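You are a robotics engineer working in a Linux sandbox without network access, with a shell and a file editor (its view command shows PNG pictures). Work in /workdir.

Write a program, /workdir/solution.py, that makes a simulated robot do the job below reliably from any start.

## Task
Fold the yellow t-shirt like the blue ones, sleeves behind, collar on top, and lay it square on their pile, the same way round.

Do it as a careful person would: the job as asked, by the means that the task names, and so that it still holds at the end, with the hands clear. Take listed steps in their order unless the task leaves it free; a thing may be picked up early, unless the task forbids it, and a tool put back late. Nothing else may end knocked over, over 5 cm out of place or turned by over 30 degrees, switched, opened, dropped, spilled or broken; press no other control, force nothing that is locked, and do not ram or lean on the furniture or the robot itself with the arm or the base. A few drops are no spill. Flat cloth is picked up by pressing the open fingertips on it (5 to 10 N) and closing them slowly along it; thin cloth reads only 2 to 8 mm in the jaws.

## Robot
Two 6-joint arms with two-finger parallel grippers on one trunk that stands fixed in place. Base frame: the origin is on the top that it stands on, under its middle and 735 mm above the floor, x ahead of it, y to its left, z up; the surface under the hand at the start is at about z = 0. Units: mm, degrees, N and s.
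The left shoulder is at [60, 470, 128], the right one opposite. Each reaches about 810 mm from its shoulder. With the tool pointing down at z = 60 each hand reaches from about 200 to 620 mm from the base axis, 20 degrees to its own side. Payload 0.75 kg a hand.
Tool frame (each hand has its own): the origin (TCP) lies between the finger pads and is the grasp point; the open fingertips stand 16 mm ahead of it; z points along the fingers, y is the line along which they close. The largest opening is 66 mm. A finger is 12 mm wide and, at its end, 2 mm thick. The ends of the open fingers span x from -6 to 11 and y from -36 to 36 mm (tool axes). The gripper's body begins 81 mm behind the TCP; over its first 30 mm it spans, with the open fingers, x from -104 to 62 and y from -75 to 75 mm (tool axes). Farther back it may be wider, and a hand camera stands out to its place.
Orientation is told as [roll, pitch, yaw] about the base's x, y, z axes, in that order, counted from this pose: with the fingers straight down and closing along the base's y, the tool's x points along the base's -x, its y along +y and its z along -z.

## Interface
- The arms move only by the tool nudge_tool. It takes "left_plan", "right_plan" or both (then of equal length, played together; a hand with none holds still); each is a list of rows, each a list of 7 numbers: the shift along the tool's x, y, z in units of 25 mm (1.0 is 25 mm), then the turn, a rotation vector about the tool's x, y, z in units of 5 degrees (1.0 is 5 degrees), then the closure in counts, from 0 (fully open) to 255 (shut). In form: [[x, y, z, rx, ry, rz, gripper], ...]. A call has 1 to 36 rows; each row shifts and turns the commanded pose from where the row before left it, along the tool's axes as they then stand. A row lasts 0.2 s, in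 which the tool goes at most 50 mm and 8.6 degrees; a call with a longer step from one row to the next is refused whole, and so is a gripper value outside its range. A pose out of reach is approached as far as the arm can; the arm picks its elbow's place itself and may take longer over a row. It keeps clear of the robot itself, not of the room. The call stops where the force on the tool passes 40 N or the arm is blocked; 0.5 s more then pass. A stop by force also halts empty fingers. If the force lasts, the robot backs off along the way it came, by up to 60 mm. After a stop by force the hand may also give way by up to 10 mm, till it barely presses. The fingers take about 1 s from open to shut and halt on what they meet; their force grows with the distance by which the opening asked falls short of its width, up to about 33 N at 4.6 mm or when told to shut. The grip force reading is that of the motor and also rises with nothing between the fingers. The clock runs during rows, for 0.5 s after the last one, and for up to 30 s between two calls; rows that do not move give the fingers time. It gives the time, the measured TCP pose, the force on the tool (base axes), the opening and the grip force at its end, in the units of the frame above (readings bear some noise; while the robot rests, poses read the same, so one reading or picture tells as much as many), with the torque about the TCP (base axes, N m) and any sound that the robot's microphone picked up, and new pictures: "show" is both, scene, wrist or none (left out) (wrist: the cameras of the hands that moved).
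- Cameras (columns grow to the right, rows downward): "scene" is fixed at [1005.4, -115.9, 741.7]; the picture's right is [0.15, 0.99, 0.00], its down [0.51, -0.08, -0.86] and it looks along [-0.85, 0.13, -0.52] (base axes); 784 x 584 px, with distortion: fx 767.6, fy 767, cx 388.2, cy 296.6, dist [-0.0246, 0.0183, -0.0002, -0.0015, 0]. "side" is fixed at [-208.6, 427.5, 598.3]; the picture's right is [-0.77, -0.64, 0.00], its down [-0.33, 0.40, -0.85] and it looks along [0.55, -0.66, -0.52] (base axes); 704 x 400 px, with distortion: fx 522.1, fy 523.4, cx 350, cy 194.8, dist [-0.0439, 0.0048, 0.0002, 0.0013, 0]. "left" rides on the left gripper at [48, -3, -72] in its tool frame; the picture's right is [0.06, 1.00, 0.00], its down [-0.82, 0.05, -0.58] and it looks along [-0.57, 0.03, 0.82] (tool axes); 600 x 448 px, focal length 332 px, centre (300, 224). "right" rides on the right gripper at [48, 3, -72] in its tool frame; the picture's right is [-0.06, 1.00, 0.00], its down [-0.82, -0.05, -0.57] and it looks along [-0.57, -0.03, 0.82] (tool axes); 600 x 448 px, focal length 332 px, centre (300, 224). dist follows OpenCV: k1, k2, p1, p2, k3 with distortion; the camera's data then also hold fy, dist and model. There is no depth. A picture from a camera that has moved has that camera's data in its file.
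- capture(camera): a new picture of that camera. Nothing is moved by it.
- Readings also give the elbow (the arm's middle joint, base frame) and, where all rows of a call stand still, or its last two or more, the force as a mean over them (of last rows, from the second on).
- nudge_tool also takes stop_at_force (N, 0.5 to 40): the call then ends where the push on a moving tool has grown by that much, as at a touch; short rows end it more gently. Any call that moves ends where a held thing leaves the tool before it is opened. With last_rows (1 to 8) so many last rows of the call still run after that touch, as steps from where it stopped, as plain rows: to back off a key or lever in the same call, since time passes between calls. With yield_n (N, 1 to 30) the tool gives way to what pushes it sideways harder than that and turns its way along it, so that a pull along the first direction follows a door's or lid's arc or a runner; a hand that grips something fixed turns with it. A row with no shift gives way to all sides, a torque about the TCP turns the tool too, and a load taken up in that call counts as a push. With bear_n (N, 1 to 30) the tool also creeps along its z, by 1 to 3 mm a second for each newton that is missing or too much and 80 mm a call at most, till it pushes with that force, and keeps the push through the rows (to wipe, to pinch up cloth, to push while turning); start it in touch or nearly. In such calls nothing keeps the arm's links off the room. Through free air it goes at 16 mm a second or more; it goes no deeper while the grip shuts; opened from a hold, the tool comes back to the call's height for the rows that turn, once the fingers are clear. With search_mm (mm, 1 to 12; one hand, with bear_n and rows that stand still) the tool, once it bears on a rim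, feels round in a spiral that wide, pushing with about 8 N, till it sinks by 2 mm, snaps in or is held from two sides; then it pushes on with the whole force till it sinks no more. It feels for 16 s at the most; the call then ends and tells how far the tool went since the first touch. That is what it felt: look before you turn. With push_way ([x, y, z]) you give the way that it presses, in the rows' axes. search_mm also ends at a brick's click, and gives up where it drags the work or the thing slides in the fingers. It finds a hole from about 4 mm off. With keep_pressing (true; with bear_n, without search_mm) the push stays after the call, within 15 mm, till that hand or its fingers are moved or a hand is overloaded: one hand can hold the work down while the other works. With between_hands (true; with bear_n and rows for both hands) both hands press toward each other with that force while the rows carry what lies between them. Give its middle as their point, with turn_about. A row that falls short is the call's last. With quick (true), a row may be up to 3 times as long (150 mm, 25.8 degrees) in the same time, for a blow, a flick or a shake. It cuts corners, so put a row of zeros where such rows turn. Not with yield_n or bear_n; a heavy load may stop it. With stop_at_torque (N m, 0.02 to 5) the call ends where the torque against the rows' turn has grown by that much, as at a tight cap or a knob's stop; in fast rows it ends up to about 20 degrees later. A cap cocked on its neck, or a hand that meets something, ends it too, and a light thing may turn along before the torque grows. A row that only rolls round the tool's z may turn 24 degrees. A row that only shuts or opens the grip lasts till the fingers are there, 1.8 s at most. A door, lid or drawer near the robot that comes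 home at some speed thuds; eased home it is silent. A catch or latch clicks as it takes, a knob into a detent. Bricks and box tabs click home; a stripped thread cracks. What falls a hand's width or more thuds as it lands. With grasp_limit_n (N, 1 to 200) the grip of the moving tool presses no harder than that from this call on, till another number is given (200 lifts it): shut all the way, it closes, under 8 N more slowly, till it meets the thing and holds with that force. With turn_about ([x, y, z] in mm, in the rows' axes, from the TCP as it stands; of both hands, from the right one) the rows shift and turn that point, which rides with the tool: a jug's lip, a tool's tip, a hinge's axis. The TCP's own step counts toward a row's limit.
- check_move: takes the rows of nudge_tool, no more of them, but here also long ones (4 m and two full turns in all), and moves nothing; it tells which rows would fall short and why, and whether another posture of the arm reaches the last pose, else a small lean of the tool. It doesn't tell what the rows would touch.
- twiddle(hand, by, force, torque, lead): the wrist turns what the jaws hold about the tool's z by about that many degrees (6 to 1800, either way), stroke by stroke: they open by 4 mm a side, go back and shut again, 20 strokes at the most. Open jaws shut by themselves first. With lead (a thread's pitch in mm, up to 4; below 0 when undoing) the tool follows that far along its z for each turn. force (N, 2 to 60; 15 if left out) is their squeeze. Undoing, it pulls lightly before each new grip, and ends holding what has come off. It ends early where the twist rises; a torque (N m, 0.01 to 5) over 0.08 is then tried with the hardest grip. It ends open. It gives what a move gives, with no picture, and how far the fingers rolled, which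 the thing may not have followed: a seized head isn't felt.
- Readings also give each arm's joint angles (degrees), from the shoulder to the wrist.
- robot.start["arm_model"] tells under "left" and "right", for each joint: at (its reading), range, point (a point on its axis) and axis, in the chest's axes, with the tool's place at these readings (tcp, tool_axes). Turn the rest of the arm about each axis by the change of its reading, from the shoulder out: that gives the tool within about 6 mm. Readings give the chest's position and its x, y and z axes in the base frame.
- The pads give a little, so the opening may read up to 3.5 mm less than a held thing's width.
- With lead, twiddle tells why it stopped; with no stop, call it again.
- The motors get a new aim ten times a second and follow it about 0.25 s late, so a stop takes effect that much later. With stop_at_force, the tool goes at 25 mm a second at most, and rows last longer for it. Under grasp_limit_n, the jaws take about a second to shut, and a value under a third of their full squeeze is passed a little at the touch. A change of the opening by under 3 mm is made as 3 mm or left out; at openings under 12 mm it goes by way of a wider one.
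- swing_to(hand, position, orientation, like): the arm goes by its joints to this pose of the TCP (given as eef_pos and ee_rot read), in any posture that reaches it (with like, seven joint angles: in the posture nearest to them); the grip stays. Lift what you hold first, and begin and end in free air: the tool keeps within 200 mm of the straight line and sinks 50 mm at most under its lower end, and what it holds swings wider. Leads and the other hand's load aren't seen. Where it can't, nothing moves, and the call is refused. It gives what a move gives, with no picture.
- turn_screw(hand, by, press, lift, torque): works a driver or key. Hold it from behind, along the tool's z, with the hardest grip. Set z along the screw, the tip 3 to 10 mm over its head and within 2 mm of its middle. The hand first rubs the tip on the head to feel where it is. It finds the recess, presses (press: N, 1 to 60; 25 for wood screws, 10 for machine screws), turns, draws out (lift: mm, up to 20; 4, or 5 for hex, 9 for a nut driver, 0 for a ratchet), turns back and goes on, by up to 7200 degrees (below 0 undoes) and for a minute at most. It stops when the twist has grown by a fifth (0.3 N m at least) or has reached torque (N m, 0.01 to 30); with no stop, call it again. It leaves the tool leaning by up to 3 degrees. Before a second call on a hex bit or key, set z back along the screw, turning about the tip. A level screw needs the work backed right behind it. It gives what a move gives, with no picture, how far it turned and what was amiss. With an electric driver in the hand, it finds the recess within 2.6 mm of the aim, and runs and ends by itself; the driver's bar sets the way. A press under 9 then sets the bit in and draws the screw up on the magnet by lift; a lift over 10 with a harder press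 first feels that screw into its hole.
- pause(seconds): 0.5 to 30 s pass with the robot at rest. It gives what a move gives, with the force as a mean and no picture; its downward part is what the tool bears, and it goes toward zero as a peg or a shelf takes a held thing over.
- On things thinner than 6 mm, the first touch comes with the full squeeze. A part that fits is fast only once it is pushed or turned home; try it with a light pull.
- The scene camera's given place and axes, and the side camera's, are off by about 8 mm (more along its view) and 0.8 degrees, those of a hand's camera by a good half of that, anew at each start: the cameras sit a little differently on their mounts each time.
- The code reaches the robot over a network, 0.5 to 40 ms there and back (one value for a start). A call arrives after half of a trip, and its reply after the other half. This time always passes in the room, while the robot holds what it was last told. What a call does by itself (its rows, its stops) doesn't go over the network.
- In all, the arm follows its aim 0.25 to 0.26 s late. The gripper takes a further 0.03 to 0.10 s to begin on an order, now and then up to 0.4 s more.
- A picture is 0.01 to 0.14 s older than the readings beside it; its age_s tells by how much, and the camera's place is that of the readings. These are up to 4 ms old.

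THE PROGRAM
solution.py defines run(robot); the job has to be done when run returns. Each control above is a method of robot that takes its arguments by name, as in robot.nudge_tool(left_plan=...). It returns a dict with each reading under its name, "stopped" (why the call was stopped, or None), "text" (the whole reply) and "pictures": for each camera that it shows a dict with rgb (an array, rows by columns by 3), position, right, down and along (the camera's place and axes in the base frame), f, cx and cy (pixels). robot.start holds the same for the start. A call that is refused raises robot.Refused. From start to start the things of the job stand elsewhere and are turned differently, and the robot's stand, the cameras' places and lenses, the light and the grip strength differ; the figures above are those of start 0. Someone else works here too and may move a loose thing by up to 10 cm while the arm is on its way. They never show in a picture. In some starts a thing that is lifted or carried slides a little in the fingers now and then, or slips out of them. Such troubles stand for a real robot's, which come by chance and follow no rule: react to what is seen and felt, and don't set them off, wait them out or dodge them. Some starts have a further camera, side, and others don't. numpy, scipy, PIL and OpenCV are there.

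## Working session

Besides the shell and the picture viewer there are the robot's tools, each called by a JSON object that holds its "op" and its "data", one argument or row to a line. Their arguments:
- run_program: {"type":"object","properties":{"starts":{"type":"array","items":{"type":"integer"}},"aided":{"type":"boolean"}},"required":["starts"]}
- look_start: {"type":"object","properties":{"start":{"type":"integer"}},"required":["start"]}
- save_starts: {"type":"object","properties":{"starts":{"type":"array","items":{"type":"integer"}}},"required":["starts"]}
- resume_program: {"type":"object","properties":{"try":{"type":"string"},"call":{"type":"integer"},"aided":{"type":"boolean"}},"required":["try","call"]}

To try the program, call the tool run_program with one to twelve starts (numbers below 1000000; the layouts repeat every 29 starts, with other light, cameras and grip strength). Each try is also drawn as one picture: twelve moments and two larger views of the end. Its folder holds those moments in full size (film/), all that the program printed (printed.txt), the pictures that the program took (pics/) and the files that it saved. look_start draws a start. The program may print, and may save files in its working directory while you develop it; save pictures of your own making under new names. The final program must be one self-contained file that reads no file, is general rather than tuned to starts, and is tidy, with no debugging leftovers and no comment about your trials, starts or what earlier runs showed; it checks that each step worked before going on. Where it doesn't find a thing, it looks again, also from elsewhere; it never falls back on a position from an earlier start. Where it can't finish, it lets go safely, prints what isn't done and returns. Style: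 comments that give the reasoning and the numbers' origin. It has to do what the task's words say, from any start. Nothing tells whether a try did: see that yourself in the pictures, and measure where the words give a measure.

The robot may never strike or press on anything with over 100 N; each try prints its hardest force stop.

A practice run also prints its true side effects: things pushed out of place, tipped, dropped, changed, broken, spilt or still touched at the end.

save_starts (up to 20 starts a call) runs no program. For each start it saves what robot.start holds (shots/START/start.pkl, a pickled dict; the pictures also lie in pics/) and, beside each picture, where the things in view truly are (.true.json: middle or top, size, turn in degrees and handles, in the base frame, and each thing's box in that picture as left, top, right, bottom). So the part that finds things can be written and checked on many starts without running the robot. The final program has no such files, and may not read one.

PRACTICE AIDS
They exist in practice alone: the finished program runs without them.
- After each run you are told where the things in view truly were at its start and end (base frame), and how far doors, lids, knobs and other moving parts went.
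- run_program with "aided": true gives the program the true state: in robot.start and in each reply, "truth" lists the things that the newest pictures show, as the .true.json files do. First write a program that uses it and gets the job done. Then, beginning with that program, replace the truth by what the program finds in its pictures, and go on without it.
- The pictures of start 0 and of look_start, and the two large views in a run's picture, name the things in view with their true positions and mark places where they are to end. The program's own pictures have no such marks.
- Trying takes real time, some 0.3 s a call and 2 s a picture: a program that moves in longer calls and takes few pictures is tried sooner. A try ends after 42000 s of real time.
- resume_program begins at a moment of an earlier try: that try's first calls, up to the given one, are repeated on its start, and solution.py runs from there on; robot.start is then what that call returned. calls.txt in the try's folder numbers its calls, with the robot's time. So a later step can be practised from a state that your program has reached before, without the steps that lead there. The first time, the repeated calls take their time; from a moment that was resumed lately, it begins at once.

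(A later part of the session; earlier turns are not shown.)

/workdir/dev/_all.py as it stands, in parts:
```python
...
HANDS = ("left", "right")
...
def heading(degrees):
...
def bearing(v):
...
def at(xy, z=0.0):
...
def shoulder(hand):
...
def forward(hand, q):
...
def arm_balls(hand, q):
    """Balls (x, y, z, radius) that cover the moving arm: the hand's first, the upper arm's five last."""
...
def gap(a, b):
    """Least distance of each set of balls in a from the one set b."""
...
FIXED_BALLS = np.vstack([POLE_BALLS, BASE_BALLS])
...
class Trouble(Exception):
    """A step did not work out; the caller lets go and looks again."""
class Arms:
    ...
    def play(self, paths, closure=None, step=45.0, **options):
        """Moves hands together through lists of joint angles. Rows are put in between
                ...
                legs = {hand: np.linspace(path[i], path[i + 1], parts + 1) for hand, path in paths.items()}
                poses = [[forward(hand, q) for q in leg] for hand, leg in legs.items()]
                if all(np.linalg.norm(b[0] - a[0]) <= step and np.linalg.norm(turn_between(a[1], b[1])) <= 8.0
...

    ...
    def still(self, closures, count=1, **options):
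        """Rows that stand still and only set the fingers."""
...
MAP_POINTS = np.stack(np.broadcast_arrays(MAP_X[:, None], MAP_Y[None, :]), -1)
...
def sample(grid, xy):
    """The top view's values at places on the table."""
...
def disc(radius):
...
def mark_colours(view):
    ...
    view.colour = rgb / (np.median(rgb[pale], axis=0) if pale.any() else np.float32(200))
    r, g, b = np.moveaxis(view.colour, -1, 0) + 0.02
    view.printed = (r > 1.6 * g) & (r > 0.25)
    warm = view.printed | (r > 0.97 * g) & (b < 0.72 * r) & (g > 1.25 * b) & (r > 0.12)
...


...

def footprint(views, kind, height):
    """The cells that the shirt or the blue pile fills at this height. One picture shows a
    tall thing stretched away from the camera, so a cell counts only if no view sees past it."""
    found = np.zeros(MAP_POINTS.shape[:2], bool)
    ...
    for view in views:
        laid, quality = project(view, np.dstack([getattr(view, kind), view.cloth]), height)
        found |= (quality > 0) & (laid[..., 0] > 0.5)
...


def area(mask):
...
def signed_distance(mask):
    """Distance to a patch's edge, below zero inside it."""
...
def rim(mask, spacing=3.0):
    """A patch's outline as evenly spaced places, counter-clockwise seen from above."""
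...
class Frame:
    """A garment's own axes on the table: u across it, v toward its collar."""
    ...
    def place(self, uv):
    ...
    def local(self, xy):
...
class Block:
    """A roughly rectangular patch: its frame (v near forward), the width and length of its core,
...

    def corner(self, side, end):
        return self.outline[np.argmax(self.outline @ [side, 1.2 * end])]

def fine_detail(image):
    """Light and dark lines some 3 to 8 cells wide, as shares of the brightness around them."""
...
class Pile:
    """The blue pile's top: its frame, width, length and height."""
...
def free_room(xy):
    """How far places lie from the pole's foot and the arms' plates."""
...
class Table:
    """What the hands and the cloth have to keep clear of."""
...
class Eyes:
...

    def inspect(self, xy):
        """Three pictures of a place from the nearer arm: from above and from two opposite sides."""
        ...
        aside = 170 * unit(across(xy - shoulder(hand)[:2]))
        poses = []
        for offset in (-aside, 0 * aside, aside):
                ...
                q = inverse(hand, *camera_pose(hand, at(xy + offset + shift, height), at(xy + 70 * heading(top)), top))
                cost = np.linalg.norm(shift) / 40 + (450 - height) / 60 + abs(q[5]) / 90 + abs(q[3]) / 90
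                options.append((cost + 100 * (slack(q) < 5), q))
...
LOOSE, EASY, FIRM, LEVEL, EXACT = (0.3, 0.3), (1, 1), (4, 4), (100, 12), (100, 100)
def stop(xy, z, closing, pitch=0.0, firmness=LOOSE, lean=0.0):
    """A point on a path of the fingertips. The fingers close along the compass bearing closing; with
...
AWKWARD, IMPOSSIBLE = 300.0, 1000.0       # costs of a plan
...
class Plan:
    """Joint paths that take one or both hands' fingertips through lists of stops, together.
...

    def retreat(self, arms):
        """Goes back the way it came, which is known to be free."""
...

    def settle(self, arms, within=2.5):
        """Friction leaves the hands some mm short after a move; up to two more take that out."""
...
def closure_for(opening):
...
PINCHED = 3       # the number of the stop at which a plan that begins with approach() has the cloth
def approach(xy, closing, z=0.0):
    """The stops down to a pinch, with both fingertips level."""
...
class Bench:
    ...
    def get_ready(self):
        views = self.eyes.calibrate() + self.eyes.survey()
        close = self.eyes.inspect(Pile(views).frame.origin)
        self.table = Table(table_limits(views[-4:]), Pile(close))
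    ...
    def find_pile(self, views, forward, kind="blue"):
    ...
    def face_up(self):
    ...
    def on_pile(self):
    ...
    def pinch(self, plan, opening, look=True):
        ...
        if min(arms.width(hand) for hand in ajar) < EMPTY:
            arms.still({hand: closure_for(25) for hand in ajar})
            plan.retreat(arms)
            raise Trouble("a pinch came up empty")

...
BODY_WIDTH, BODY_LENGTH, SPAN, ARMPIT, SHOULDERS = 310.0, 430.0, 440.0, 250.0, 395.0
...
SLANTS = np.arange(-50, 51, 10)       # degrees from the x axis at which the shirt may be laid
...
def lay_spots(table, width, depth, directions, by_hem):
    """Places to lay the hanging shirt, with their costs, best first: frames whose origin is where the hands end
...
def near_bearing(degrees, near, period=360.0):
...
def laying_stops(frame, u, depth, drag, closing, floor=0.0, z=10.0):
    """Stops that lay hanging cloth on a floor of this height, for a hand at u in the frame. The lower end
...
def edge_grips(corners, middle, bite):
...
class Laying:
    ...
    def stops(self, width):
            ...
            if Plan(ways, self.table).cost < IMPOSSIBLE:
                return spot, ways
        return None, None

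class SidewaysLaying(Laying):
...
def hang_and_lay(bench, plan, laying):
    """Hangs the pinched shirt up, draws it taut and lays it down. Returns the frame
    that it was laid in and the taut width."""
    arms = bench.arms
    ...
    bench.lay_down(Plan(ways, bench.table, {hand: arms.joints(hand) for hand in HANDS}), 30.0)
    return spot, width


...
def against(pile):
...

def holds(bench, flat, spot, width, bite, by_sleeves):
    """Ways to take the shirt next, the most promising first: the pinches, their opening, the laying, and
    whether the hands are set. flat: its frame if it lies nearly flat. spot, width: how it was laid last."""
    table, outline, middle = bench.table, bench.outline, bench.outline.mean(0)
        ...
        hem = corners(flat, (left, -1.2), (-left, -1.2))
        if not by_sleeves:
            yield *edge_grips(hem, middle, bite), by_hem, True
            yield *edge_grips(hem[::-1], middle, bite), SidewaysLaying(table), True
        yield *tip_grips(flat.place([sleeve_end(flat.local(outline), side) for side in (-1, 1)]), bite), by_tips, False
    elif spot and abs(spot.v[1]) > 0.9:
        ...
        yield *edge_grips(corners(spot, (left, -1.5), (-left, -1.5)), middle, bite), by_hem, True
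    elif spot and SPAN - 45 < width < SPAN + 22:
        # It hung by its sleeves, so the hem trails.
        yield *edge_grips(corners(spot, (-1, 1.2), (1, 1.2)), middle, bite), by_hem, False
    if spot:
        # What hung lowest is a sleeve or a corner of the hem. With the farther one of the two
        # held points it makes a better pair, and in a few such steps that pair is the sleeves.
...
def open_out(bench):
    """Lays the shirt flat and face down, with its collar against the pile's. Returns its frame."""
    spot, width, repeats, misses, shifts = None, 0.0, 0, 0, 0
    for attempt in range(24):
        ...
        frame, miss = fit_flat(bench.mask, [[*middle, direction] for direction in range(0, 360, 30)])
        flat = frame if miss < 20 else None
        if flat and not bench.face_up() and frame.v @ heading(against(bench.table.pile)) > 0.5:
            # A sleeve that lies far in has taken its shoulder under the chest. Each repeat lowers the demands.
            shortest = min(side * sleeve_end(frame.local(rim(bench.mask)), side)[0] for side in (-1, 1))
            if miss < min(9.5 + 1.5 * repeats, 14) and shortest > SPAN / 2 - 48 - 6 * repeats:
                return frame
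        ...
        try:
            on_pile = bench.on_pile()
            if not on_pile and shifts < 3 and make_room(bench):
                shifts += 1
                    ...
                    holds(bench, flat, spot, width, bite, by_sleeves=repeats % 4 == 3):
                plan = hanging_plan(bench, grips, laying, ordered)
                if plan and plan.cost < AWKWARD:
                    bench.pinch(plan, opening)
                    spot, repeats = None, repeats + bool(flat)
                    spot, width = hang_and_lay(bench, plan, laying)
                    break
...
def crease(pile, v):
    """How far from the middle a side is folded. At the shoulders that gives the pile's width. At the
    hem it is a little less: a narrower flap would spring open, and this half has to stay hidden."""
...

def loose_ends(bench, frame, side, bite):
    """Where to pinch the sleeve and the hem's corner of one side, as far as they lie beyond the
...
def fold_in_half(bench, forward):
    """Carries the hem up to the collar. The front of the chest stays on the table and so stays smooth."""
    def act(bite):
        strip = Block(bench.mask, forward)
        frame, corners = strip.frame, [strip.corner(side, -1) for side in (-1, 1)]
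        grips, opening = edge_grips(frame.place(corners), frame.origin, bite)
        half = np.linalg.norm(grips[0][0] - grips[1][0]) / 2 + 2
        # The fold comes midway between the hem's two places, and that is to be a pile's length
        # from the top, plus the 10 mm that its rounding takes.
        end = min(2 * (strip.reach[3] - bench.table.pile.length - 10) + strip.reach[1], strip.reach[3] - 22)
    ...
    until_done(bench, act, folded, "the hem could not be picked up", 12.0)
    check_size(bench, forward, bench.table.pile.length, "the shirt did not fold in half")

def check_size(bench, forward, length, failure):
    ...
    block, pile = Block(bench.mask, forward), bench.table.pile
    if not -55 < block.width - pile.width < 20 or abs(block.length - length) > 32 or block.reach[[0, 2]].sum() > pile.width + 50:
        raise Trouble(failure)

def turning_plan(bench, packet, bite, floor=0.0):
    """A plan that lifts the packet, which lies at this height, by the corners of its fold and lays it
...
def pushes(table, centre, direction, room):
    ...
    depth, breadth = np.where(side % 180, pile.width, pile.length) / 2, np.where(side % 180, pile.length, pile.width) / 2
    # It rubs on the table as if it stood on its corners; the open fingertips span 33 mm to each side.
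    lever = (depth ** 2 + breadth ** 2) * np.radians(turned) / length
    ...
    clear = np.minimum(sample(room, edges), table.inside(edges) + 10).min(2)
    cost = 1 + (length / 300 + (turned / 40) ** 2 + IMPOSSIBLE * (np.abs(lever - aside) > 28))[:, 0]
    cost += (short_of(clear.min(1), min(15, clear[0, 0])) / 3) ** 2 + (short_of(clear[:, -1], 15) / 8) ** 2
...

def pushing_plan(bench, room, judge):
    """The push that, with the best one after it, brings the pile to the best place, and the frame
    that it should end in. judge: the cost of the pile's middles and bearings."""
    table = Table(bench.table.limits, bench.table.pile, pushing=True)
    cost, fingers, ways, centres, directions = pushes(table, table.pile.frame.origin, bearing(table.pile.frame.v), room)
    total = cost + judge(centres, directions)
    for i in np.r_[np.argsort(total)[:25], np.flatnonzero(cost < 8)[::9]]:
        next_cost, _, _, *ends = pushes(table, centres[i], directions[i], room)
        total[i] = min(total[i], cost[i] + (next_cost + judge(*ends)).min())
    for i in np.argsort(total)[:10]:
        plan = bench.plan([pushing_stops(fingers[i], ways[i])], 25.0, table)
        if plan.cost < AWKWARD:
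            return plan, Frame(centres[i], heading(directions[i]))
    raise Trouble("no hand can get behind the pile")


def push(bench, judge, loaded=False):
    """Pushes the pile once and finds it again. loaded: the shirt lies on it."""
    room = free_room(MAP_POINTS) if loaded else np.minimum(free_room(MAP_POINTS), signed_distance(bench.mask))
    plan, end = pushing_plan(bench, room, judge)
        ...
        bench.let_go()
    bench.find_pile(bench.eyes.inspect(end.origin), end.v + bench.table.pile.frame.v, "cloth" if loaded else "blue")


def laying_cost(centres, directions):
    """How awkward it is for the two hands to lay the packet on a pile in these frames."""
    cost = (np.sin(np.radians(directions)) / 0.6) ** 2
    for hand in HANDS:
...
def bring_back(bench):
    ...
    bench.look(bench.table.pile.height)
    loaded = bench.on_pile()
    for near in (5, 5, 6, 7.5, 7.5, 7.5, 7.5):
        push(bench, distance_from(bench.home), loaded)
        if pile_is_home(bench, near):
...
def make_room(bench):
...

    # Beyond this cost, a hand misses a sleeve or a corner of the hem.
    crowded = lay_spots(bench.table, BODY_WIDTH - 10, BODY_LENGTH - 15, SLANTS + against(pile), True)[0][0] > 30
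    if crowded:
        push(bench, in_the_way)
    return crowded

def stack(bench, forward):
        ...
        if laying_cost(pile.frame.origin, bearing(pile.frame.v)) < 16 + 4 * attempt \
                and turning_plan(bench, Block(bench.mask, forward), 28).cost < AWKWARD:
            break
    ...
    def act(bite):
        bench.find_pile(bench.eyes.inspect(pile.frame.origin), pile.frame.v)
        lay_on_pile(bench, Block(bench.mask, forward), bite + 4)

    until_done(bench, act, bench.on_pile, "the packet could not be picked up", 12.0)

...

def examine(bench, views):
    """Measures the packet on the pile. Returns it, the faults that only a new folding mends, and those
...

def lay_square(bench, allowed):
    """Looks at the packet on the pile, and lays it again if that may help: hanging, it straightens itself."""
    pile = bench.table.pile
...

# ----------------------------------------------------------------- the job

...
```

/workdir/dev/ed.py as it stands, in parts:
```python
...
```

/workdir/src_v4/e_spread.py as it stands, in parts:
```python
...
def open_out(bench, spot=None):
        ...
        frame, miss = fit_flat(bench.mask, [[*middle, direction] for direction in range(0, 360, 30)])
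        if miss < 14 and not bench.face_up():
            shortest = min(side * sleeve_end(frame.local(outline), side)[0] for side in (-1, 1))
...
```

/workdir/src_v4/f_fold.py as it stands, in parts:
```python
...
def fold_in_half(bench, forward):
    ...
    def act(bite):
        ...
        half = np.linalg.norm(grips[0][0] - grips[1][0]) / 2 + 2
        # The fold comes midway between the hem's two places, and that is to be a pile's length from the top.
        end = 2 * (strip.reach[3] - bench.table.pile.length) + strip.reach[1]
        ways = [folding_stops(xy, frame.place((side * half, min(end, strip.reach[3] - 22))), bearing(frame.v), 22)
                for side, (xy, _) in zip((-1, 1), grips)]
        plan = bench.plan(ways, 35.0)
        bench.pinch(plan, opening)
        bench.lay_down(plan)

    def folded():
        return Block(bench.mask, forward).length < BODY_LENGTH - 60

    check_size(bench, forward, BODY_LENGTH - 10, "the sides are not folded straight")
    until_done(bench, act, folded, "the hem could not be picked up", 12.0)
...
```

View /workdir/view/a.jpg

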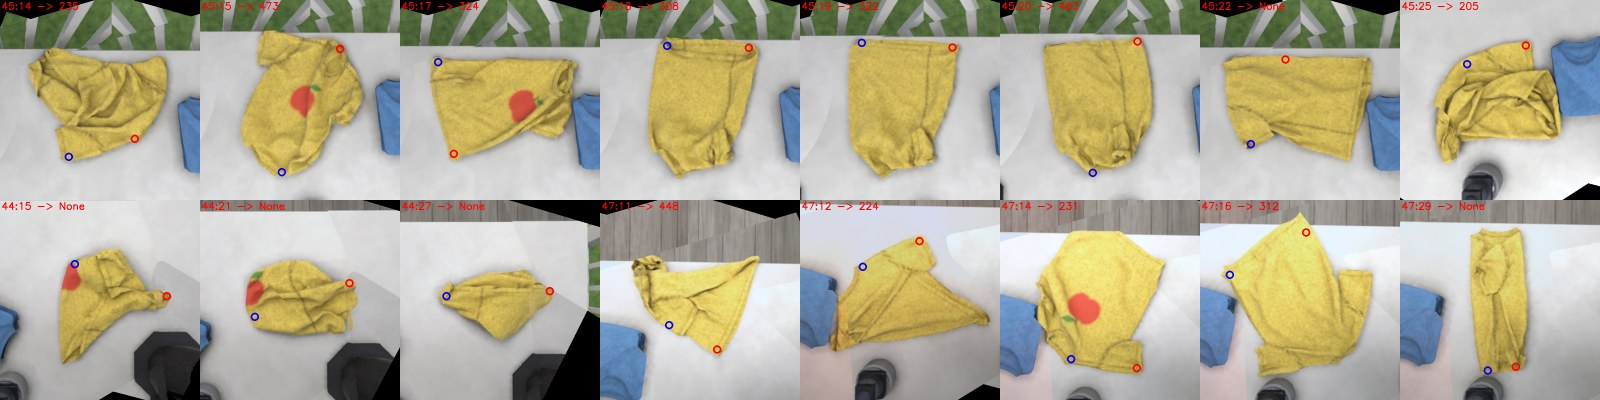

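```bash
cd /workdir && cat > /tmp/p.py <<'E'
import sys; sys.path.insert(0,'/workdir/dev')
from laid import *
d=pickle.load(open('runs/024_start44/pile1.pkl','rb')); p=Pile.__new__(Pile); p.__dict__.update(d); p.frame=Frame((177,101),heading(-116))
T=Table(np.array([[-162.0, -598.0], [560.0, 696.0]]),p,True); ze=pickle.load(open('cal/44.pkl','rb'))[0]['right']
cost,f,w,c,dr=pushes(T,p.frame.origin,-116,free_room(MAP_POINTS)); i=np.argmin(np.linalg.norm(c-[292,335],axis=1)+abs(dr+116))
P=Plan({'right':pushing_stops(f[i],w[i])},T,spacing=25.); print(P.cost,ze)
for k in P.marks:
    q=P.paths['right'][k]; pp,ax=forward('right',q); b=arm_balls('right',q)[1:-5]; print(q.round(),forward('right',q-ze)[0].round(),ax[:,2].round(2),'xz',ax[2,0].round(2),(b[:,2]-b[:,3]).min().round(),(b[:,2]-b[:,3]).argmin(),gap(b,FIXED_BALLS).round())
E
python3 /tmp/p.py; sed -n '292,296p' runs/024_start44/calls.txt | cut -c1-200; python3 /tmp/l2.py 400 3 024 44:10,11,32
```

```text
103.72291271740835 [ 1.7 -0.3 -0.3 -4.  -0.2 -2.1]
[ 91.  -2. 119. -35.  31.  52.] [115. -46. 134.] [ 0.3  0.6 -0.8] xz -0.64 142.0 6 15.0
[ 85.  10. 123. -16.  16.  33.] [121. -41.  38.] [ 0.1  0.5 -0.8] xz -0.53 55.0 1 18.0
[ 84.  14. 118.  -4.  23.  21.] [121. -37.  22.] [ 0.1  0.4 -0.9] xz -0.42 40.0 1 13.0
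[ 81.  19. 107.   2.  35.  14.] [130. -14.  23.] [ 0.   0.3 -0.9] xz -0.31 43.0 1 10.0
[82. 31. 85. -4. 55. 20.] [146.  27.  23.] [ 0.1  0.2 -1. ] xz -0.17 48.0 0 28.0
[ 82.  31.  89. -13.  37.  27.] [167.  61.  20.] [ 0.2  0.4 -0.9] xz -0.42 43.0 0 37.0
[ 81.  38.  76. -10.  43.  23.] [186. 100.  20.] [ 0.2  0.4 -0.9] xz -0.42 43.0 0 52.0
[79. 47. 59. -8. 50. 19.] [205. 139.  20.] [ 0.2  0.4 -0.9] xz -0.42 43.0 0 62.0
[ 79.  53.  50. -11.  46.  20.] [225. 176.  18.] [ 0.2  0.5 -0.8] xz -0.53 38.0 6 68.0
[ 78.  60.  40. -14.  42.  21.] [245. 213.  16.] [ 0.3  0.6 -0.8] xz -0.64 24.0 6 70.0
[ 79.  52.  54. -17.  36.  25.] [235. 190.  20.] [ 0.3  0.6 -0.8] xz -0.64 28.0 6 66.0
[ 79.  44.  47. -13.  50.  20.] [228. 183. 134.] [ 0.3  0.6 -0.8] xz -0.64 142.0 6 63.0
292 553.9 s nudge_tool
293 554.6 s nudge_tool
294 555.3 s nudge_tool
295 556.3 s nudge_tool
296 557.4 s nudge_tool
```

View /workdir/view/a.jpg

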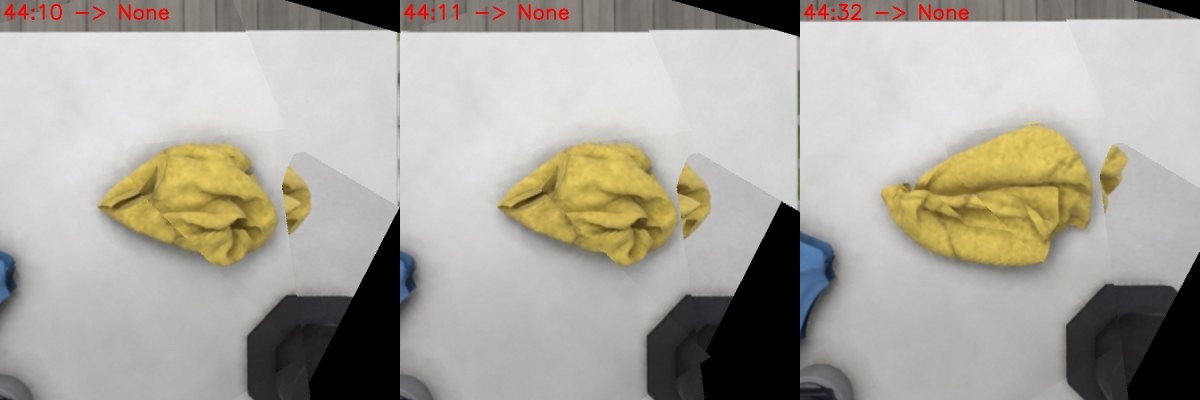

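```bash
cd /workdir && cat > dev/pushfit.py <<'E'
import sys; sys.path.insert(0,'/workdir/dev')
from laid import *
rows=[]
for d in sorted(sum([glob.glob(f'runs/{r}_*') for r in sys.argv[1:]],[])):
    fr=pl=None
    for l in open(d+'/log.txt'):
        m=re.match(r'PUSHING_PLAN .* to \[\s*(-?[\d.]+)\s+(-?[\d.]+)\] (-?\d+)',l)
        if m: pl=np.array(m.groups(),float)
        m=re.match(r'(?:FOUND|PILE) \[\s*(-?[\d.]+)\s+(-?[\d.]+)\] (-?\d+)',l)
        if m:
            new=np.array(m.groups(),float)
            if pl is not None and np.linalg.norm(new[:2]-fr[:2])>5:
                mv=pl[:2]-fr[:2]; L=np.linalg.norm(mv); t=near_bearing(pl[2]-fr[2],0); side=round(near_bearing(bearing(mv)-fr[2]-t/2,135)/90)*90
                F=Frame(pl[:2],mv); rows.append((side,L,t,near_bearing(new[2]-fr[2],0),21300*np.radians(t)/L,*F.local(new[:2])))
            fr,pl=new,None
R=np.array(rows); R=R[np.argsort(R[:,4])]
print(len(R)); 
for lo,hi in((0,10),(10,30),(30,50),(50,70),(70,200)):
    S=R[(abs(R[:,4])>=lo)&(abs(R[:,4])<hi)]; g=(S[:,2]*S[:,3]).sum()/((S[:,2]**2).sum()+1e-9)
    print(lo,hi,len(S),'gain',g.round(2),'rms',np.sqrt(np.mean((S[:,3]-g*S[:,2])**2)).round(1),'lat',np.mean(S[:,5]*np.sign(S[:,2])).round(1),S[:,5].std().round(1),'along',S[:,6].mean().round(1),S[:,6].std().round(1),[ (k,((S[m,2]*S[m,3]).sum()/((S[m,2]**2).sum()+1e-9)).round(2)) for k in(0,90) for m in [S[:,0]%180==k]])
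E
python3 dev/pushfit.py 022 023 024; grep -E 'HANG_AND|FIT_FLAT' runs/024_start47/log.txt | tail -4
```

```text
101
0 10 25 gain 0.72 rms 3.3 lat -0.6 9.1 along -16.0 50.5 [(0, np.float64(0.83)), (90, np.float64(0.66))]
10 30 20 gain 0.98 rms 3.6 lat 0.8 8.5 along -2.6 13.7 [(0, np.float64(0.36)), (90, np.float64(1.11))]
30 50 21 gain 0.94 rms 5.7 lat 0.5 8.7 along -4.8 9.8 [(0, np.float64(0.54)), (90, np.float64(1.34))]
50 70 16 gain 0.79 rms 4.5 lat 2.4 5.7 along -5.7 8.0 [(0, np.float64(0.62)), (90, np.float64(1.01))]
70 200 16 gain 0.84 rms 4.2 lat 1.4 7.5 along -3.6 6.2 [(0, np.float64(0.25)), (90, np.float64(0.85))]
HANG_AND_LAY [120. -45.] 0 (1.1s)
FIT_FLAT [ 69. -71.] 5 6.1 (0.1s)
FIT_FLAT [ 67. -73.] 6 5.9 (0.0s)
FIT_FLAT [ 68. -65.] 8 1.9 (0.0s)
```

```bash
cd /workdir && cp -r src src_v5 && cat >> dev/pushfit.py <<'E'
for k,br in((0,94),(90,112),(180,94),(270,112)):
    S=R[R[:,0]==k]; x=np.clip(S[:,4],48-br,br-48)*S[:,1]; y=np.radians(S[:,3]); g=(x*y).sum()/(x*x).sum(); print(k,len(S),'radius',abs(g)**-.5*np.sign(g),'rms',np.degrees(np.std(y-g*x)))
E
python3 dev/pushfit.py 022 023 024 | tail -4; cat dev/nominal.py dev/nom2.py dev/nomall.sh
```

```text
0 22 radius 177.60139017836633 rms 2.0422858429412534
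90 25 radius 128.2972183189353 rms 4.005883245121244
180 21 radius 167.94649364027242 rms 2.6924340699670775
270 33 radius 140.4193193410378 rms 3.1213021254526168
"""Kinematic check of the whole job on synthetic outlines, for all layouts."""
import sys; sys.path.insert(0,'/workdir/dev')
from load import *
import _all as A, types
def poly(frame,pts):
    m=np.zeros(MAP_POINTS.shape[:2],np.uint8); cv2.fillPoly(m,[np.int32(np.rint(cells(frame.place(pts))))],1); return m>0
def rect(w,l): return [(-w/2,-l/2),(w/2,-l/2),(w/2,l/2),(-w/2,l/2)]
def pile_at(frame):
    p=Pile.__new__(Pile); p.frame=frame; p.width,p.length,p.height=189.,225.,36.
    p.mask=poly(p.frame,rect(174,206)); return p
def true_table(s):
    t=start_truth(s).get('pile',{'centre':[175,125],'yaw':90}); p=pile_at(Frame(t['centre'][:2],heading(t['yaw']+90)))
    lim=np.array([[-200,-580],[504,680]] if t['centre'][1]>0 else [[-54,-676],[600,600]],float)
    for f in glob.glob(f'/workdir/runs/*_start*/log.txt'):
        if int(re.search(r'start(\d+)',f).group(1))%29==s:
            m=re.search(r'PILE .*(\[\[.*\]\])',open(f).read())
            if m: lim=np.array(eval(m.group(1)))
    return Table(lim,p)
HALF=[(155,0),(155,250),(200,260),(220,345),(125,395),(50,430)]
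def shirt(frame,folded):
    pts=[]
    for side in (1,-1):
        h=[(62,0),(85,400),(50,430)] if side in folded else HALF
        pts+=[(side*u,v) for u,v in (h if side>0 else h[::-1])]
    return poly(frame,pts)
class B(Bench):
    def __init__(s,table): s.table=table; s.costs=[]; s.next=None; s.arms=None
    def set(s,m): s.mask=m; s.outline=rim(m); s.printed=m&False
    def pinch(s,plan,*a,**k): s.costs.append(f"{''.join(h[0] for h in plan.paths)}{plan.cost:.0f}"); s.last=plan
    def lay_down(s,*a): raise StopIteration
def tryit(f,*a):
    try: f(*a)
    except StopIteration: pass
A.travel=lambda *a:0; Plan.settle=lambda *a:0
LAST=[]
Plan.follow=lambda s,*a,**k:LAST.append(s)
fr=lambda f:f'({f.origin[0]:.0f},{f.origin[1]:.0f},{bearing(f.v):.0f})'
if __name__=='__main__':
  for s in map(int,sys.argv[1:]):
    T=true_table(s); b=B(T); fw=0 if T.pile.frame.v[0]<0 else 180; home=T.pile.frame
    S=Laying(T,SLANTS+fw,True).stops(300)[0]; F=Frame(S.place((0,-25)),S.v)
    b.set(poly(Frame(F.place((0,325)),F.v),rect(180,210))); room=np.minimum(free_room(MAP_POINTS),signed_distance(b.mask)); out=[]; f=home
    import time; t0=time.time(); packet=b.mask
    for up in (False,True):
        b.set(shirt(F,())); b.printed=b.mask&up
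        out.append(' '.join(str((lambda p:p and round(p.cost))(hanging_plan(b,g,l,o))) for g,_,l,o in list(holds(b,F,None,0,24,False))[:3])+';')
    W=SidewaysLaying(T).stops(300)[0]
    if W:
        b.set(poly(Frame(W.place((0,110)),W.v),rect(310,270))); g,_,l,o=next(holds(b,None,W,300,24,False)); p=hanging_plan(b,g,l,o); out.append(f'swap {p and round(p.cost)}')
    b.set(poly(home,rect(189,229))); tryit(fetch,b,24)
    b.set(shirt(F,()))
    tryit(fold_side,b,F,-1); b.set(shirt(F,(-1,))); tryit(fold_side,b,F,1); b.set(shirt(F,(-1,1))); tryit(fold_in_half,b,F.v); b.set(packet); out+=b.costs+['|']
    def P(room,judge):
        plan,f=pushing_plan(b,room,judge); out.append(f'>{list(plan.paths)[0][0]}{plan.cost:.0f}>'); b.table=Table(T.limits,pile_at(f)); return f
    try:
        for k in range(5):
            c=laying_cost(f.origin,bearing(f.v)); pc=turning_plan(b,Block(b.mask,F.v),28).cost; out.append(f'{fr(f)} c{c:.0f} p{pc:.0f}')
            if pc<300 and c<16+4*k: break
            f=P(room,laying_cost)
        b.set(poly(f,rect(189,229))); out.append(f're{turning_plan(b,Block(b.mask,f.v),28,44).cost:.0f}'); tryit(fetch,b,24); out+=[b.costs[-1],'|']
        for k in range(6):
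            if distance_from(home)(f.origin,bearing(f.v))<5.5: break
            f=P(free_room(MAP_POINTS),distance_from(home))
    except Trouble as e: out.append(str(e))
    print(f'{s:2d} lay {fr(S)}',*out,flush=True)
from nominal import *
for s in map(int,sys.argv[1:]):
    T=true_table(s); b=B(T); b.set(poly(T.pile.frame,rect(189,229))); tryit(fetch,b,24)
    for c in ((250,0),(450,-np.sign(T.pile.frame.origin[1])*350),(120,-np.sign(T.pile.frame.origin[1])*150)): b.set(poly(Frame(c,(1,0)),rect(150,180))); tryit(fetch,b,24)
    print(s,*b.costs,end=' | \n')
cd /workdir; export OMP_NUM_THREADS=1 OPENBLAS_NUM_THREADS=1; (python3 ${1:-dev/nominal.py} $(seq 0 2 28) > /tmp/n0.txt 2>&1 & sleep 1; python3 ${1:-dev/nominal.py} $(seq 1 2 27) > /tmp/n1.txt 2>&1; wait); sort -n -s /tmp/n0.txt /tmp/n1.txt
```

```bash
cd /workdir && cat > /tmp/e.py <<'E'
import sys; sys.path.insert(0,'/workdir/dev')
from ed import *
sub(A,"poses = [[forward(hand, q) for q in leg] for hand, leg in legs.items()]","poses = [[forward(hand, q - self.zero_error[hand]) for q in leg] for hand, leg in legs.items()]")
sub(B,"""    r, g, b = np.moveaxis(view.colour, -1, 0) + 0.02
""","""    # In a bright picture the shirt's red is cut off first; its green tells what it would have been.
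    view.colour[..., 0] = np.maximum(view.colour[..., 0], view.colour[..., 1] / 0.88 * (rgb[..., 0] > 248))
    r, g, b = np.moveaxis(view.colour, -1, 0) + 0.02
""")
sub(B,'''def footprint(views, kind, height):
    """The cells that the shirt or the blue pile fills at this height. One picture shows a
    tall thing stretched away from the camera, so a cell counts only if no view sees past it."""''','''def footprint(views, kind, height, cover="cloth"):
    """The cells that the shirt or the blue pile fills at this height. One picture shows a tall thing
    stretched away from the camera, so a cell counts only if no view sees past it. cover: what may hide it."""''')
sub(B,"np.dstack([getattr(view, kind), view.cloth])","np.dstack([getattr(view, kind), getattr(view, cover)])")
between(C,"    def inspect(self, xy):","        poses = []",'''    def inspect(self, frame):
        """Three pictures of the pile from the nearer arm: from above its middle and above two opposite
        corners. Seen from straight above, an edge shows in its true place whatever its height."""
        xy = frame.origin
        hand = min(HANDS, key=lambda h: np.linalg.norm(xy - shoulder(h)[:2]))
        aside = min(frame.place([(-115, 135), (115, 135)]) - xy, key=lambda way: abs(way @ (xy - shoulder(hand)[:2])))
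''')
sub(C,"cost = np.linalg.norm(shift) / 40 +","cost = np.linalg.norm(shift) / 20 +")
sub(D,"self.eyes.inspect(Pile(views).frame.origin)","self.eyes.inspect(Pile(views).frame)")
between(D,"    def retreat(self, arms):","    def settle",'''    def retreat(self, arms, upto):
        """Goes back the way it came, which is known to be free."""
        arms.play({hand: path[self.marks[upto]:self.done + 1][::-1] for hand, path in self.paths.items()})
        self.done = self.marks[upto]

''')
sub(D,'''            arms.still({hand: closure_for(25) for hand in ajar})
            plan.retreat(arms)
''','''            plan.retreat(arms, PINCHED - 1)       # on the table, the fingers would jam as they open
            arms.still({hand: closure_for(25) for hand in ajar})
            plan.retreat(arms, 0)
''')
# opening out
sub(E,"def holds(bench, flat, spot, width, bite, by_sleeves):","def holds(bench, flat, spot, bite):")
sub(E,"spot, width: how it was laid last.","spot: where it was laid last.")
sub(E,'''        if not by_sleeves:
            yield *edge_grips(hem, middle, bite), by_hem, True
            yield *edge_grips(hem[::-1], middle, bite), SidewaysLaying(table), True
''','''        yield *edge_grips(hem, middle, bite), by_hem, True
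        yield *edge_grips(hem[::-1], middle, bite), SidewaysLaying(table), True
''')
between(E,"    elif spot and SPAN - 45","    if spot:\n",'''    elif spot:
        # If it hung by its sleeves, the hem trails: a straight edge as wide as the body, square to the laying.
        hem = corners(spot, (-1, 1.2), (1, 1.2))
        width, slant = np.diff(spot.local(hem), axis=0)[0]
        bulge = np.abs(sample(signed_distance(bench.mask), np.linspace(*hem, 20))).max()
        if 0.8 < width / BODY_WIDTH < 1.1 and abs(slant) < width / 4 and bulge < 26:
            yield *edge_grips(hem, middle, bite), by_hem, False
''')
sub(E,'''lays it down. Returns the frame
    that it was laid in and the taut width."""''','''lays it down. Returns the frame that it was laid in."""''')
sub(E,"    return spot, width\n","    return spot\n")
sub(E,"spot, width, repeats, misses, shifts = None, 0.0, 0, 0, 0","spot, repeats, misses, shifts = None, 0, 0, 0")
sub(E,"        flat = frame if miss < 20 else None\n","""        # A shirt that is twisted stays so while it hangs by its hem; after some repeats it is opened afresh.
        flat = frame if miss < 14 and repeats % 4 < 3 else None
""")
sub(E,"if miss < min(9.5 + 1.5 * repeats, 14) and","if miss < 9.5 + 1.5 * repeats and")
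between(E,"            on_pile = bench.on_pile()\n","                plan = hanging_plan",'''            if shifts < 3 and make_room(bench):
                shifts += 1
                continue
            for grips, opening, laying, ordered in () if bench.on_pile() or misses > 3 else holds(bench, flat, spot, bite):
''')
sub(E,"repeats + bool(flat)","repeats + (miss < 14)")
sub(E,"spot, width = hang_and_lay","spot = hang_and_lay")
sub(E,"        if flat and not bench.face_up()","        if miss < 14 and not bench.face_up()")
# folding
between(F,'    """How far from the middle a side','def loose_ends','''    """How far from the middle a side is folded: less than half the pile's width, since the packet widens by
    some 20 mm when it is turned over, and least at the hem, where a narrow flap would spring open."""
    return pile.width / 2 + np.interp(v, [0, SHOULDERS], CREASES)


CREASES, PART, CARRY = [-15, -11], 5, 35


''')
between(F,"        half = np.linalg.norm(grips[0][0] - grips[1][0]) / 2 + 2","        bench.pinch(plan, opening)",'''        # The fold comes midway between the hem's two places, and that is to be a pile's length from the top.
        end = min(2 * (strip.reach[3] - pile.length - 3) + strip.reach[1], strip.reach[3] - 22)
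        # A corner that its side fold has dragged inward is drawn out again, by 20 mm at most.
        out = np.abs(frame.local([xy for xy, _ in grips])[:, 0])
        goals = np.clip(crease(pile, 0) - 20, out + 2, out + 20) * [-1, 1]
        for inset in (0, 20, 40):       # close to the pole, the hands reach only some way in from the hem
            plan = bench.plan([approach(xy + inset * frame.v, closing)
                               + arch(xy + inset * frame.v, frame.place((u, end - inset)), closing, 22)
                               for u, (xy, _) in zip(goals, grips)], 35.0)
            if plan.cost < IMPOSSIBLE:
                break
''')
sub(F,'''so stays smooth."""
    def act(bite):
        strip = Block(bench.mask, forward)
        frame, corners = strip.frame, [strip.corner(side, -1) for side in (-1, 1)]
        grips, opening = edge_grips(frame.place(corners), frame.origin, bite)
''','''so stays smooth."""
    pile = bench.table.pile

    def act(bite):
        strip = Block(bench.mask, forward)
        frame, closing = strip.frame, bearing(strip.frame.v)
        grips, opening = edge_grips(strip.lower_corners(), frame.origin, bite)
''')
sub(F,'bench.table.pile.length, "the shirt did','pile.length, "the shirt did')
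sub(F,"if not -55 < block.width - pile.width < 20 or","if not -70 < block.width - pile.width < 15 or")
between(B,"    def corner(self, side, end):","def fine_detail",'''    def lower_corners(self):
        return self.frame.place([self.outline[np.argmax(self.outline @ [side, -1.2])] for side in (-1, 1)])


''')
between(F,"def turning_plan",None,'''def turning_plan(bench, forward, bite):
    """A plan that lifts the packet by the corners of its fold and lays it face up on the pile."""
    pile, packet = bench.table.pile, Block(bench.mask, forward)
    frame, depth = packet.frame, packet.reach[[1, 3]].sum()
    grips, _ = edge_grips(packet.lower_corners(), frame.origin, bite)
    # The hands part by 10 mm, since a slack fold sags and draws its corners in.
    half, closing = np.linalg.norm(grips[0][0] - grips[1][0]) / 2 + PART, bearing(frame.v)
    # The fold comes to lie 24 mm beyond the fingertips. The pile's top reads up to 10 mm too low.
    spot, top = Frame(pile.frame.place((0, 24 - (pile.length + depth) / 4)), pile.frame.v), pile.height + 10
    # The sleeves may slip out below. If they brushed the pile on the way, the two halves would splay.
    high, ways = top + depth + CARRY, []
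    for side, (xy, _) in zip((-1, 1), grips):
        ways.append(approach(xy, closing, 2) + [stop(xy + 45 * frame.v, 100, closing, 0, EASY),
                                                stop(xy + 0.7 * depth * frame.v, high, closing)]
                    + laying_stops(spot, -side * half, depth, 10, closing, top, 20))
    return bench.plan(ways, 30.0)
''')
# pile
between(G,"    # It rubs on the table as if","    aside =",'''    # Its friction acts as if at a radius of 135 mm, or 173 lengthwise. The open fingertips span 33 mm to each side.
    lever = np.where(side % 180, 135, 173) ** 2 * np.radians(turned) / length
''')
sub(G,"(np.abs(lever - aside) > 28)","(np.abs(lever - aside) > 10)")
between(G,"def pushing_plan","    for i in np.argsort(total)[:10]",'''def pushing_plan(bench, room, judge):
    """The first of up to three pushes that bring the pile to the best place (a beam search), and
    the frame that it should end in. judge: the cost of the pile's middles and bearings."""
    table = Table(bench.table.limits, bench.table.pile, pushing=True)
    cost, fingers, ways, centres, directions = pushes(table, table.pile.frame.origin, bearing(table.pile.frame.v), room)
    total = cost + judge(centres, directions)
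    # A row for each place reached: the number of the first push, the cost so far, x, y and the bearing.
    reached, promise = np.c_[np.arange(len(cost)), cost, centres, directions], total.copy()
    for _ in range(2):
        # Of places that lie close together only the best goes on, so that detours are tried too.
        reached = reached[np.argsort(promise + 5 * reached[:, 1])]
        kept, onward = np.sort(np.unique(np.rint(reached[:, 2:] / [45, 45, 14]), axis=0, return_index=True)[1])[:70], []
        for first, spent, x, y, direction in reached[kept]:
            cost, _, _, *ends = pushes(table, np.array([x, y]), direction, room)
            onward.append(np.c_[np.full(len(cost), first), spent + cost, ends[0], ends[1]])
        reached = np.vstack(onward)
        promise = reached[:, 1] + judge(reached[:, 2:4], reached[:, 4])
        np.minimum.at(total, reached[:, 0].astype(int), promise)
''')
sub(G,"inspect(end.origin)","inspect(end)")
sub(G,"cost = (np.sin(np.radians(directions)) / 0.6) ** 2","cost = (near_bearing(directions, 0, 180) / 22) ** 4")
sub(G,'''def push(bench, judge, loaded=False):
    """Pushes the pile once and finds it again. loaded: the shirt lies on it."""
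''','''def push(bench, judge):
    """Pushes the pile once, with the shirt if that lies on it, and finds it again."""
    loaded = bench.on_pile()
''')
sub(G,'''"cloth" if loaded else "blue")
''','''"cloth" if loaded else "blue")
    if loaded:
        bench.mask = bench.table.pile.mask
''')
sub(G,"    loaded = bench.on_pile()\n    for near","    for near")
sub(G,"distance_from(bench.home), loaded)","distance_from(bench.home))")
between(G,"    # Beyond this cost, a hand misses","    if crowded",'''    # Beyond this cost, a hand misses a sleeve or a corner of the hem.
    crowded = lay_spots(bench.table, BODY_WIDTH - 10, BODY_LENGTH - 15, SLANTS + against(pile), True)[0][0] > 30
    # Taken off the pile, the shirt falls any way, and to sort it out the hands need 110 mm on that side.
    crowded |= bench.on_pile() and in_the_way(pile.frame.origin, bearing(pile.frame.v)) > (190 - 110) / 6
''')
sub(G,"turning_plan(bench, Block(bench.mask, forward), 28)","turning_plan(bench, forward, 28)")
between(G,"        bench.find_pile(bench.eyes.inspect(pile.frame.origin)","    until_done(bench, act, bench.on",'''        bench.find_pile(bench.eyes.inspect(pile.frame), pile.frame.v)
        plan = turning_plan(bench, forward, bite + 4)
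        bench.pinch(plan, bite + 20)
        bench.lay_down(plan)

''')
between(H,"def examine","# ----------------------------------------------------------------- the job",'''def faults(pile, views):
    """Measures the packet on the pile. Returns each fault as a share of what is allowed: 25 mm for
    the size and the edges and 15 mm for what sticks out are the task's figures."""
    # Taken just over the table, the outline includes what hangs down beside the pile.
    mask, top = footprint(views, "shirt", 12.0, "shirt"), pile.height + 34
    if area(mask & pile.mask) < 0.5 * pile.area or area(footprint(views, "printed", top)) < 35 ** 2:
        raise Trouble("the shirt does not lie face up on the pile")
    packet = Block(mask, pile.frame.v)
    core, size = np.array([packet.width, packet.length]), np.array([pile.width, pile.length + 5])
    outline = pile.frame.local(rim(mask))
    beyond = np.array([outline.max(0), -outline.min(0)]) - size / 2
    lines, plain, uv = seams_and_creases(views, packet.frame, top)
    collar = find_collar(lines, uv)
    chest = (cv2.erode(np.uint8(plain), disc(10)) > 0) & (np.linalg.norm(uv - collar, axis=2) > COLLAR_SEAM + 10)
    blue = pile.frame.local(MAP_POINTS[footprint(views, "blue", pile.height)])
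    return {"the collar is not in the middle": max(abs(collar[0]) / 22, abs(collar[1] - packet.reach[3]) / 35),
            "the pile has moved under the shirt": np.max(np.abs(blue) - size / 2, initial=0) / 20,
            "the shirt is not of the pile's size": np.abs([core[0] - size[0], *beyond.sum(0)]).max() / 25,
            "the shirt's edges are off the pile's": np.abs(beyond).max() / 25,
            "something sticks out": max((packet.reach[:3] - core[[0, 1, 0]] / 2).max(), beyond.max()) / 15,
            # The blue shirts, with their sloping shoulders, fill 0.9 of their rectangle.
            "the shirt is not square": max((0.9 - packet.fill) / 0.08, abs(pile.frame.u @ packet.frame.v) / 0.15),
            # The weave alone gives 0.05, a pleat 0.15 and more.
            "the shirt is not smooth": deepest_crease(lines, chest & (np.abs(uv) < core / 2 - 12).all(2)) / 0.15}


def examine(bench, allowed):
    shares = faults(bench.table.pile, bench.eyes.inspect(bench.table.pile.frame))
    if max(shares.values()) > allowed:
        raise Trouble(max(shares, key=shares.get))


''')
between(H,"    lay_square(bench, allowed)\n","def run",'''    examine(bench, allowed)
    if not pile_is_home(bench):
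        bring_back(bench)
        examine(bench, allowed + 0.4)       # only to see that nothing has shifted


''')
E
python3 /tmp/e.py && sed -i 's/holds(b,F,None,0,24,False)/holds(b,F,None,24)/; s/holds(b,None,W,300,24,False)/holds(b,None,W,24)/; s/turning_plan(b,Block(b.mask,F.v),28)/turning_plan(b,F.v,28)/; s/ out.append(f.re{turning_plan(b,Block(b.mask,f.v),28,44).cost:.0f}.);//' dev/nominal.py && timeout 570 bash dev/nomall.sh | sed 's/;.*swap/ swap/' | cut -c1-260
```

```text
 0 lay (510,15,170) 67 None 40 swap 99 r51 lr81 l5 lr98 | (271,-322,35) c53 p1226 >r1> (314,-412,16) c101 p22978 >r2> (249,-160,13) c3 p65 l31 | >r2> >r2>
 1 lay (110,0,0) 65 None 38 swap 79 l38 rl113 lr113 lr103 | (315,444,172) c119 p27749 >l3> (321,215,-169) c25 p85 >l3> (199,188,-166) c5 p65 r30 | >l11> >l5> >l1>
 2 lay (170,-225,30) 169 None 66 swap 1155 r18 lr91 r32 lr143 | (175,125,180) c14 p1081 >l1> (240,122,174) c1 p59 r20 | >l1>
 3 lay (500,90,180) 67 None 70 swap 99 l49 rl113 l5 rl97 | (167,-238,20) c20 p1140 >r2> (263,-212,10) c7 p69 l52 | >r1> >r3>
 4 lay (110,0,0) 65 None 38 swap 79 l40 rl113 lr113 lr134 | (321,482,145) c147 p42566 >l1> (346,525,155) c169 p58423 >l32> (315,430,169) c112 p26062 >l3> (299,201,-177) c10 p70 r42 | >l3> >l51>
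 5 lay (120,-15,0) 66 None 39 swap 80 l47 rl89 lr115 lr119 | (310,334,148) c64 p4319 >l1> (363,447,162) c128 p32003 >l3> (338,190,-173) c17 p81 r42 | >l8> >l1>
 6 lay (120,-30,0) 69 None 39 swap 82 l44 rl86 lr134 lr100 | (416,303,-177) c72 p9261 >l1> (424,203,-174) c40 p139 >l163> (197,167,-168) c4 p60 r26 | >l5> >l1> >l26>
 7 lay (540,45,160) 120 None 62 swap 133 l34 lr79 l3 lr107 | (162,-197,21) c15 p117 l34 |
 8 lay (130,-90,10) 138 None 34 swap 121 r88 lr64 lr205 lr141 | (254,247,146) c24 p89 >l1> (283,305,160) c42 p115 >l2> (250,159,174) c3 p53 r28 | >l2> >l1>
 9 lay (540,30,160) 125 None 40 swap 130 l38 lr77 l3 lr110 | (161,-188,-22) c8 p78 l38 |
10 lay (520,30,170) 69 None 42 swap 99 l71 lr116 l4 lr97 | (249,-233,-12) c25 p74 >r2> (258,-134,2) c3 p66 l27 | >l6>
11 lay (110,0,0) 65 None 38 swap 79 l36 rl113 lr113 lr134 | (286,370,-157) c90 p14742 >l1> (309,248,178) c24 p88 >l2> (308,198,-179) c9 p70 r43 | >l1> >l14> >l1>
12 lay (110,0,0) 65 None 39 swap 79 l40 rl114 lr113 lr127 | (295,347,159) c65 p2262 >l1> (310,395,165) c92 p21788 >l3> (291,196,-176) c8 p68 r39 | >l3> >l1>
13 lay (530,45,170) 75 None 41 swap 103 l41 lr92 l4 lr89 | (152,-234,24) c23 p1157 >r14> (270,-193,14) c6 p67 l44 | >r3> >r2>
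14 lay (540,15,160) 130 None 37 swap 128 l37 lr70 l3 lr116 | (123,-192,-19) c17 p1126 >r52> (268,-228,-9) c23 p77 >r2> (267,-129,10) c2 p67 l26 | >l9> >r1>
15 lay (110,0,0) 65 None 38 swap 79 l38 rl113 lr113 lr103 | (394,415,-151) c135 p42409 >l79> (336,387,-157) c106 p19789 >l2> (384,219,-171) c38 p121 >l48> (213,182,-165) c5 p67 r28 | >l3> >l3>
16 lay (520,75,170) 129 None 38 swap 128 l38 lr89 l3 rl138 | (169,-194,-13) c6 p79 l38 |
17 lay (510,75,180) 86 None 36 swap 100 l56 rl103 l5 rl108 | (93,-240,-10) c29 p1147 >r2> (265,-270,-10) c39 p99 >r1> (260,-146,15) c2 p59 l27 | >r13> >r1>
18 lay (120,-60,0) 80 None 36 swap 91 r46 rl64 lr190 lr131 | (202,221,171) c12 p67 r46 |
19 lay (110,0,0) 65 None 38 swap 79 l38 rl113 lr113 lr134 | (380,393,-179) c106 p22496 >l1> (383,218,-179) c31 p108 >l186> (210,194,-165) c6 p67 r32 | >l2> >l7>
20 lay (110,0,0) 65 None 35 swap 79 l48 rl115 lr113 lr139 | (303,320,-158) c69 p9537 >l2> (330,199,-177) c15 p78 r46 | >l12>
21 lay (510,15,170) 67 None 34 swap 99 l122 lr81 l5 lr98 | (271,-274,11) c24 p96 >r2> (241,-153,17) c3 p72 l27 | >r2>
22 lay (110,-90,0) 106 None 46 swap 101 r39 rl72 lr221 lr161 | (253,188,154) c7 p63 r39 |
23 lay (110,0,0) 65 None 38 swap 79 l37 rl113 lr113 lr130 | (321,367,-148) c100 p18618 >l2> (369,201,-180) c21 p91 >l126> (195,180,-166) c5 p64 r27 | >r2> >l2> >l2>
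24 lay (530,45,170) 81 None 37 swap 105 l49 lr85 l4 lr90 | (140,-228,-4) c16 p103 l49 |
25 lay (110,-15,0) 66 None 33 swap 79 l43 lr101 lr120 lr144 | (278,303,176) c42 p111 >l2> (268,203,173) c7 p62 r42 | >l1>
26 lay (530,45,150) 165 None 80 swap 1163 l20 lr82 l3 rl117 | (179,-118,1) c8 p1132 >r3> (214,-116,4) c1 p99 l21 | >r1>
27 lay (120,-60,0) 79 None 34 swap 90 r98 rl62 lr190 lr139 | (291,242,144) c25 p88 >l2> (231,133,158) c3 p64 r25 | >l13>
28 lay (530,60,170) 82 None 33 swap 108 l40 lr76 l4 rl88 | (85,-229,17) c32 p1197 >r28> (255,-187,11) c5 p69 l39 | >r2>
```

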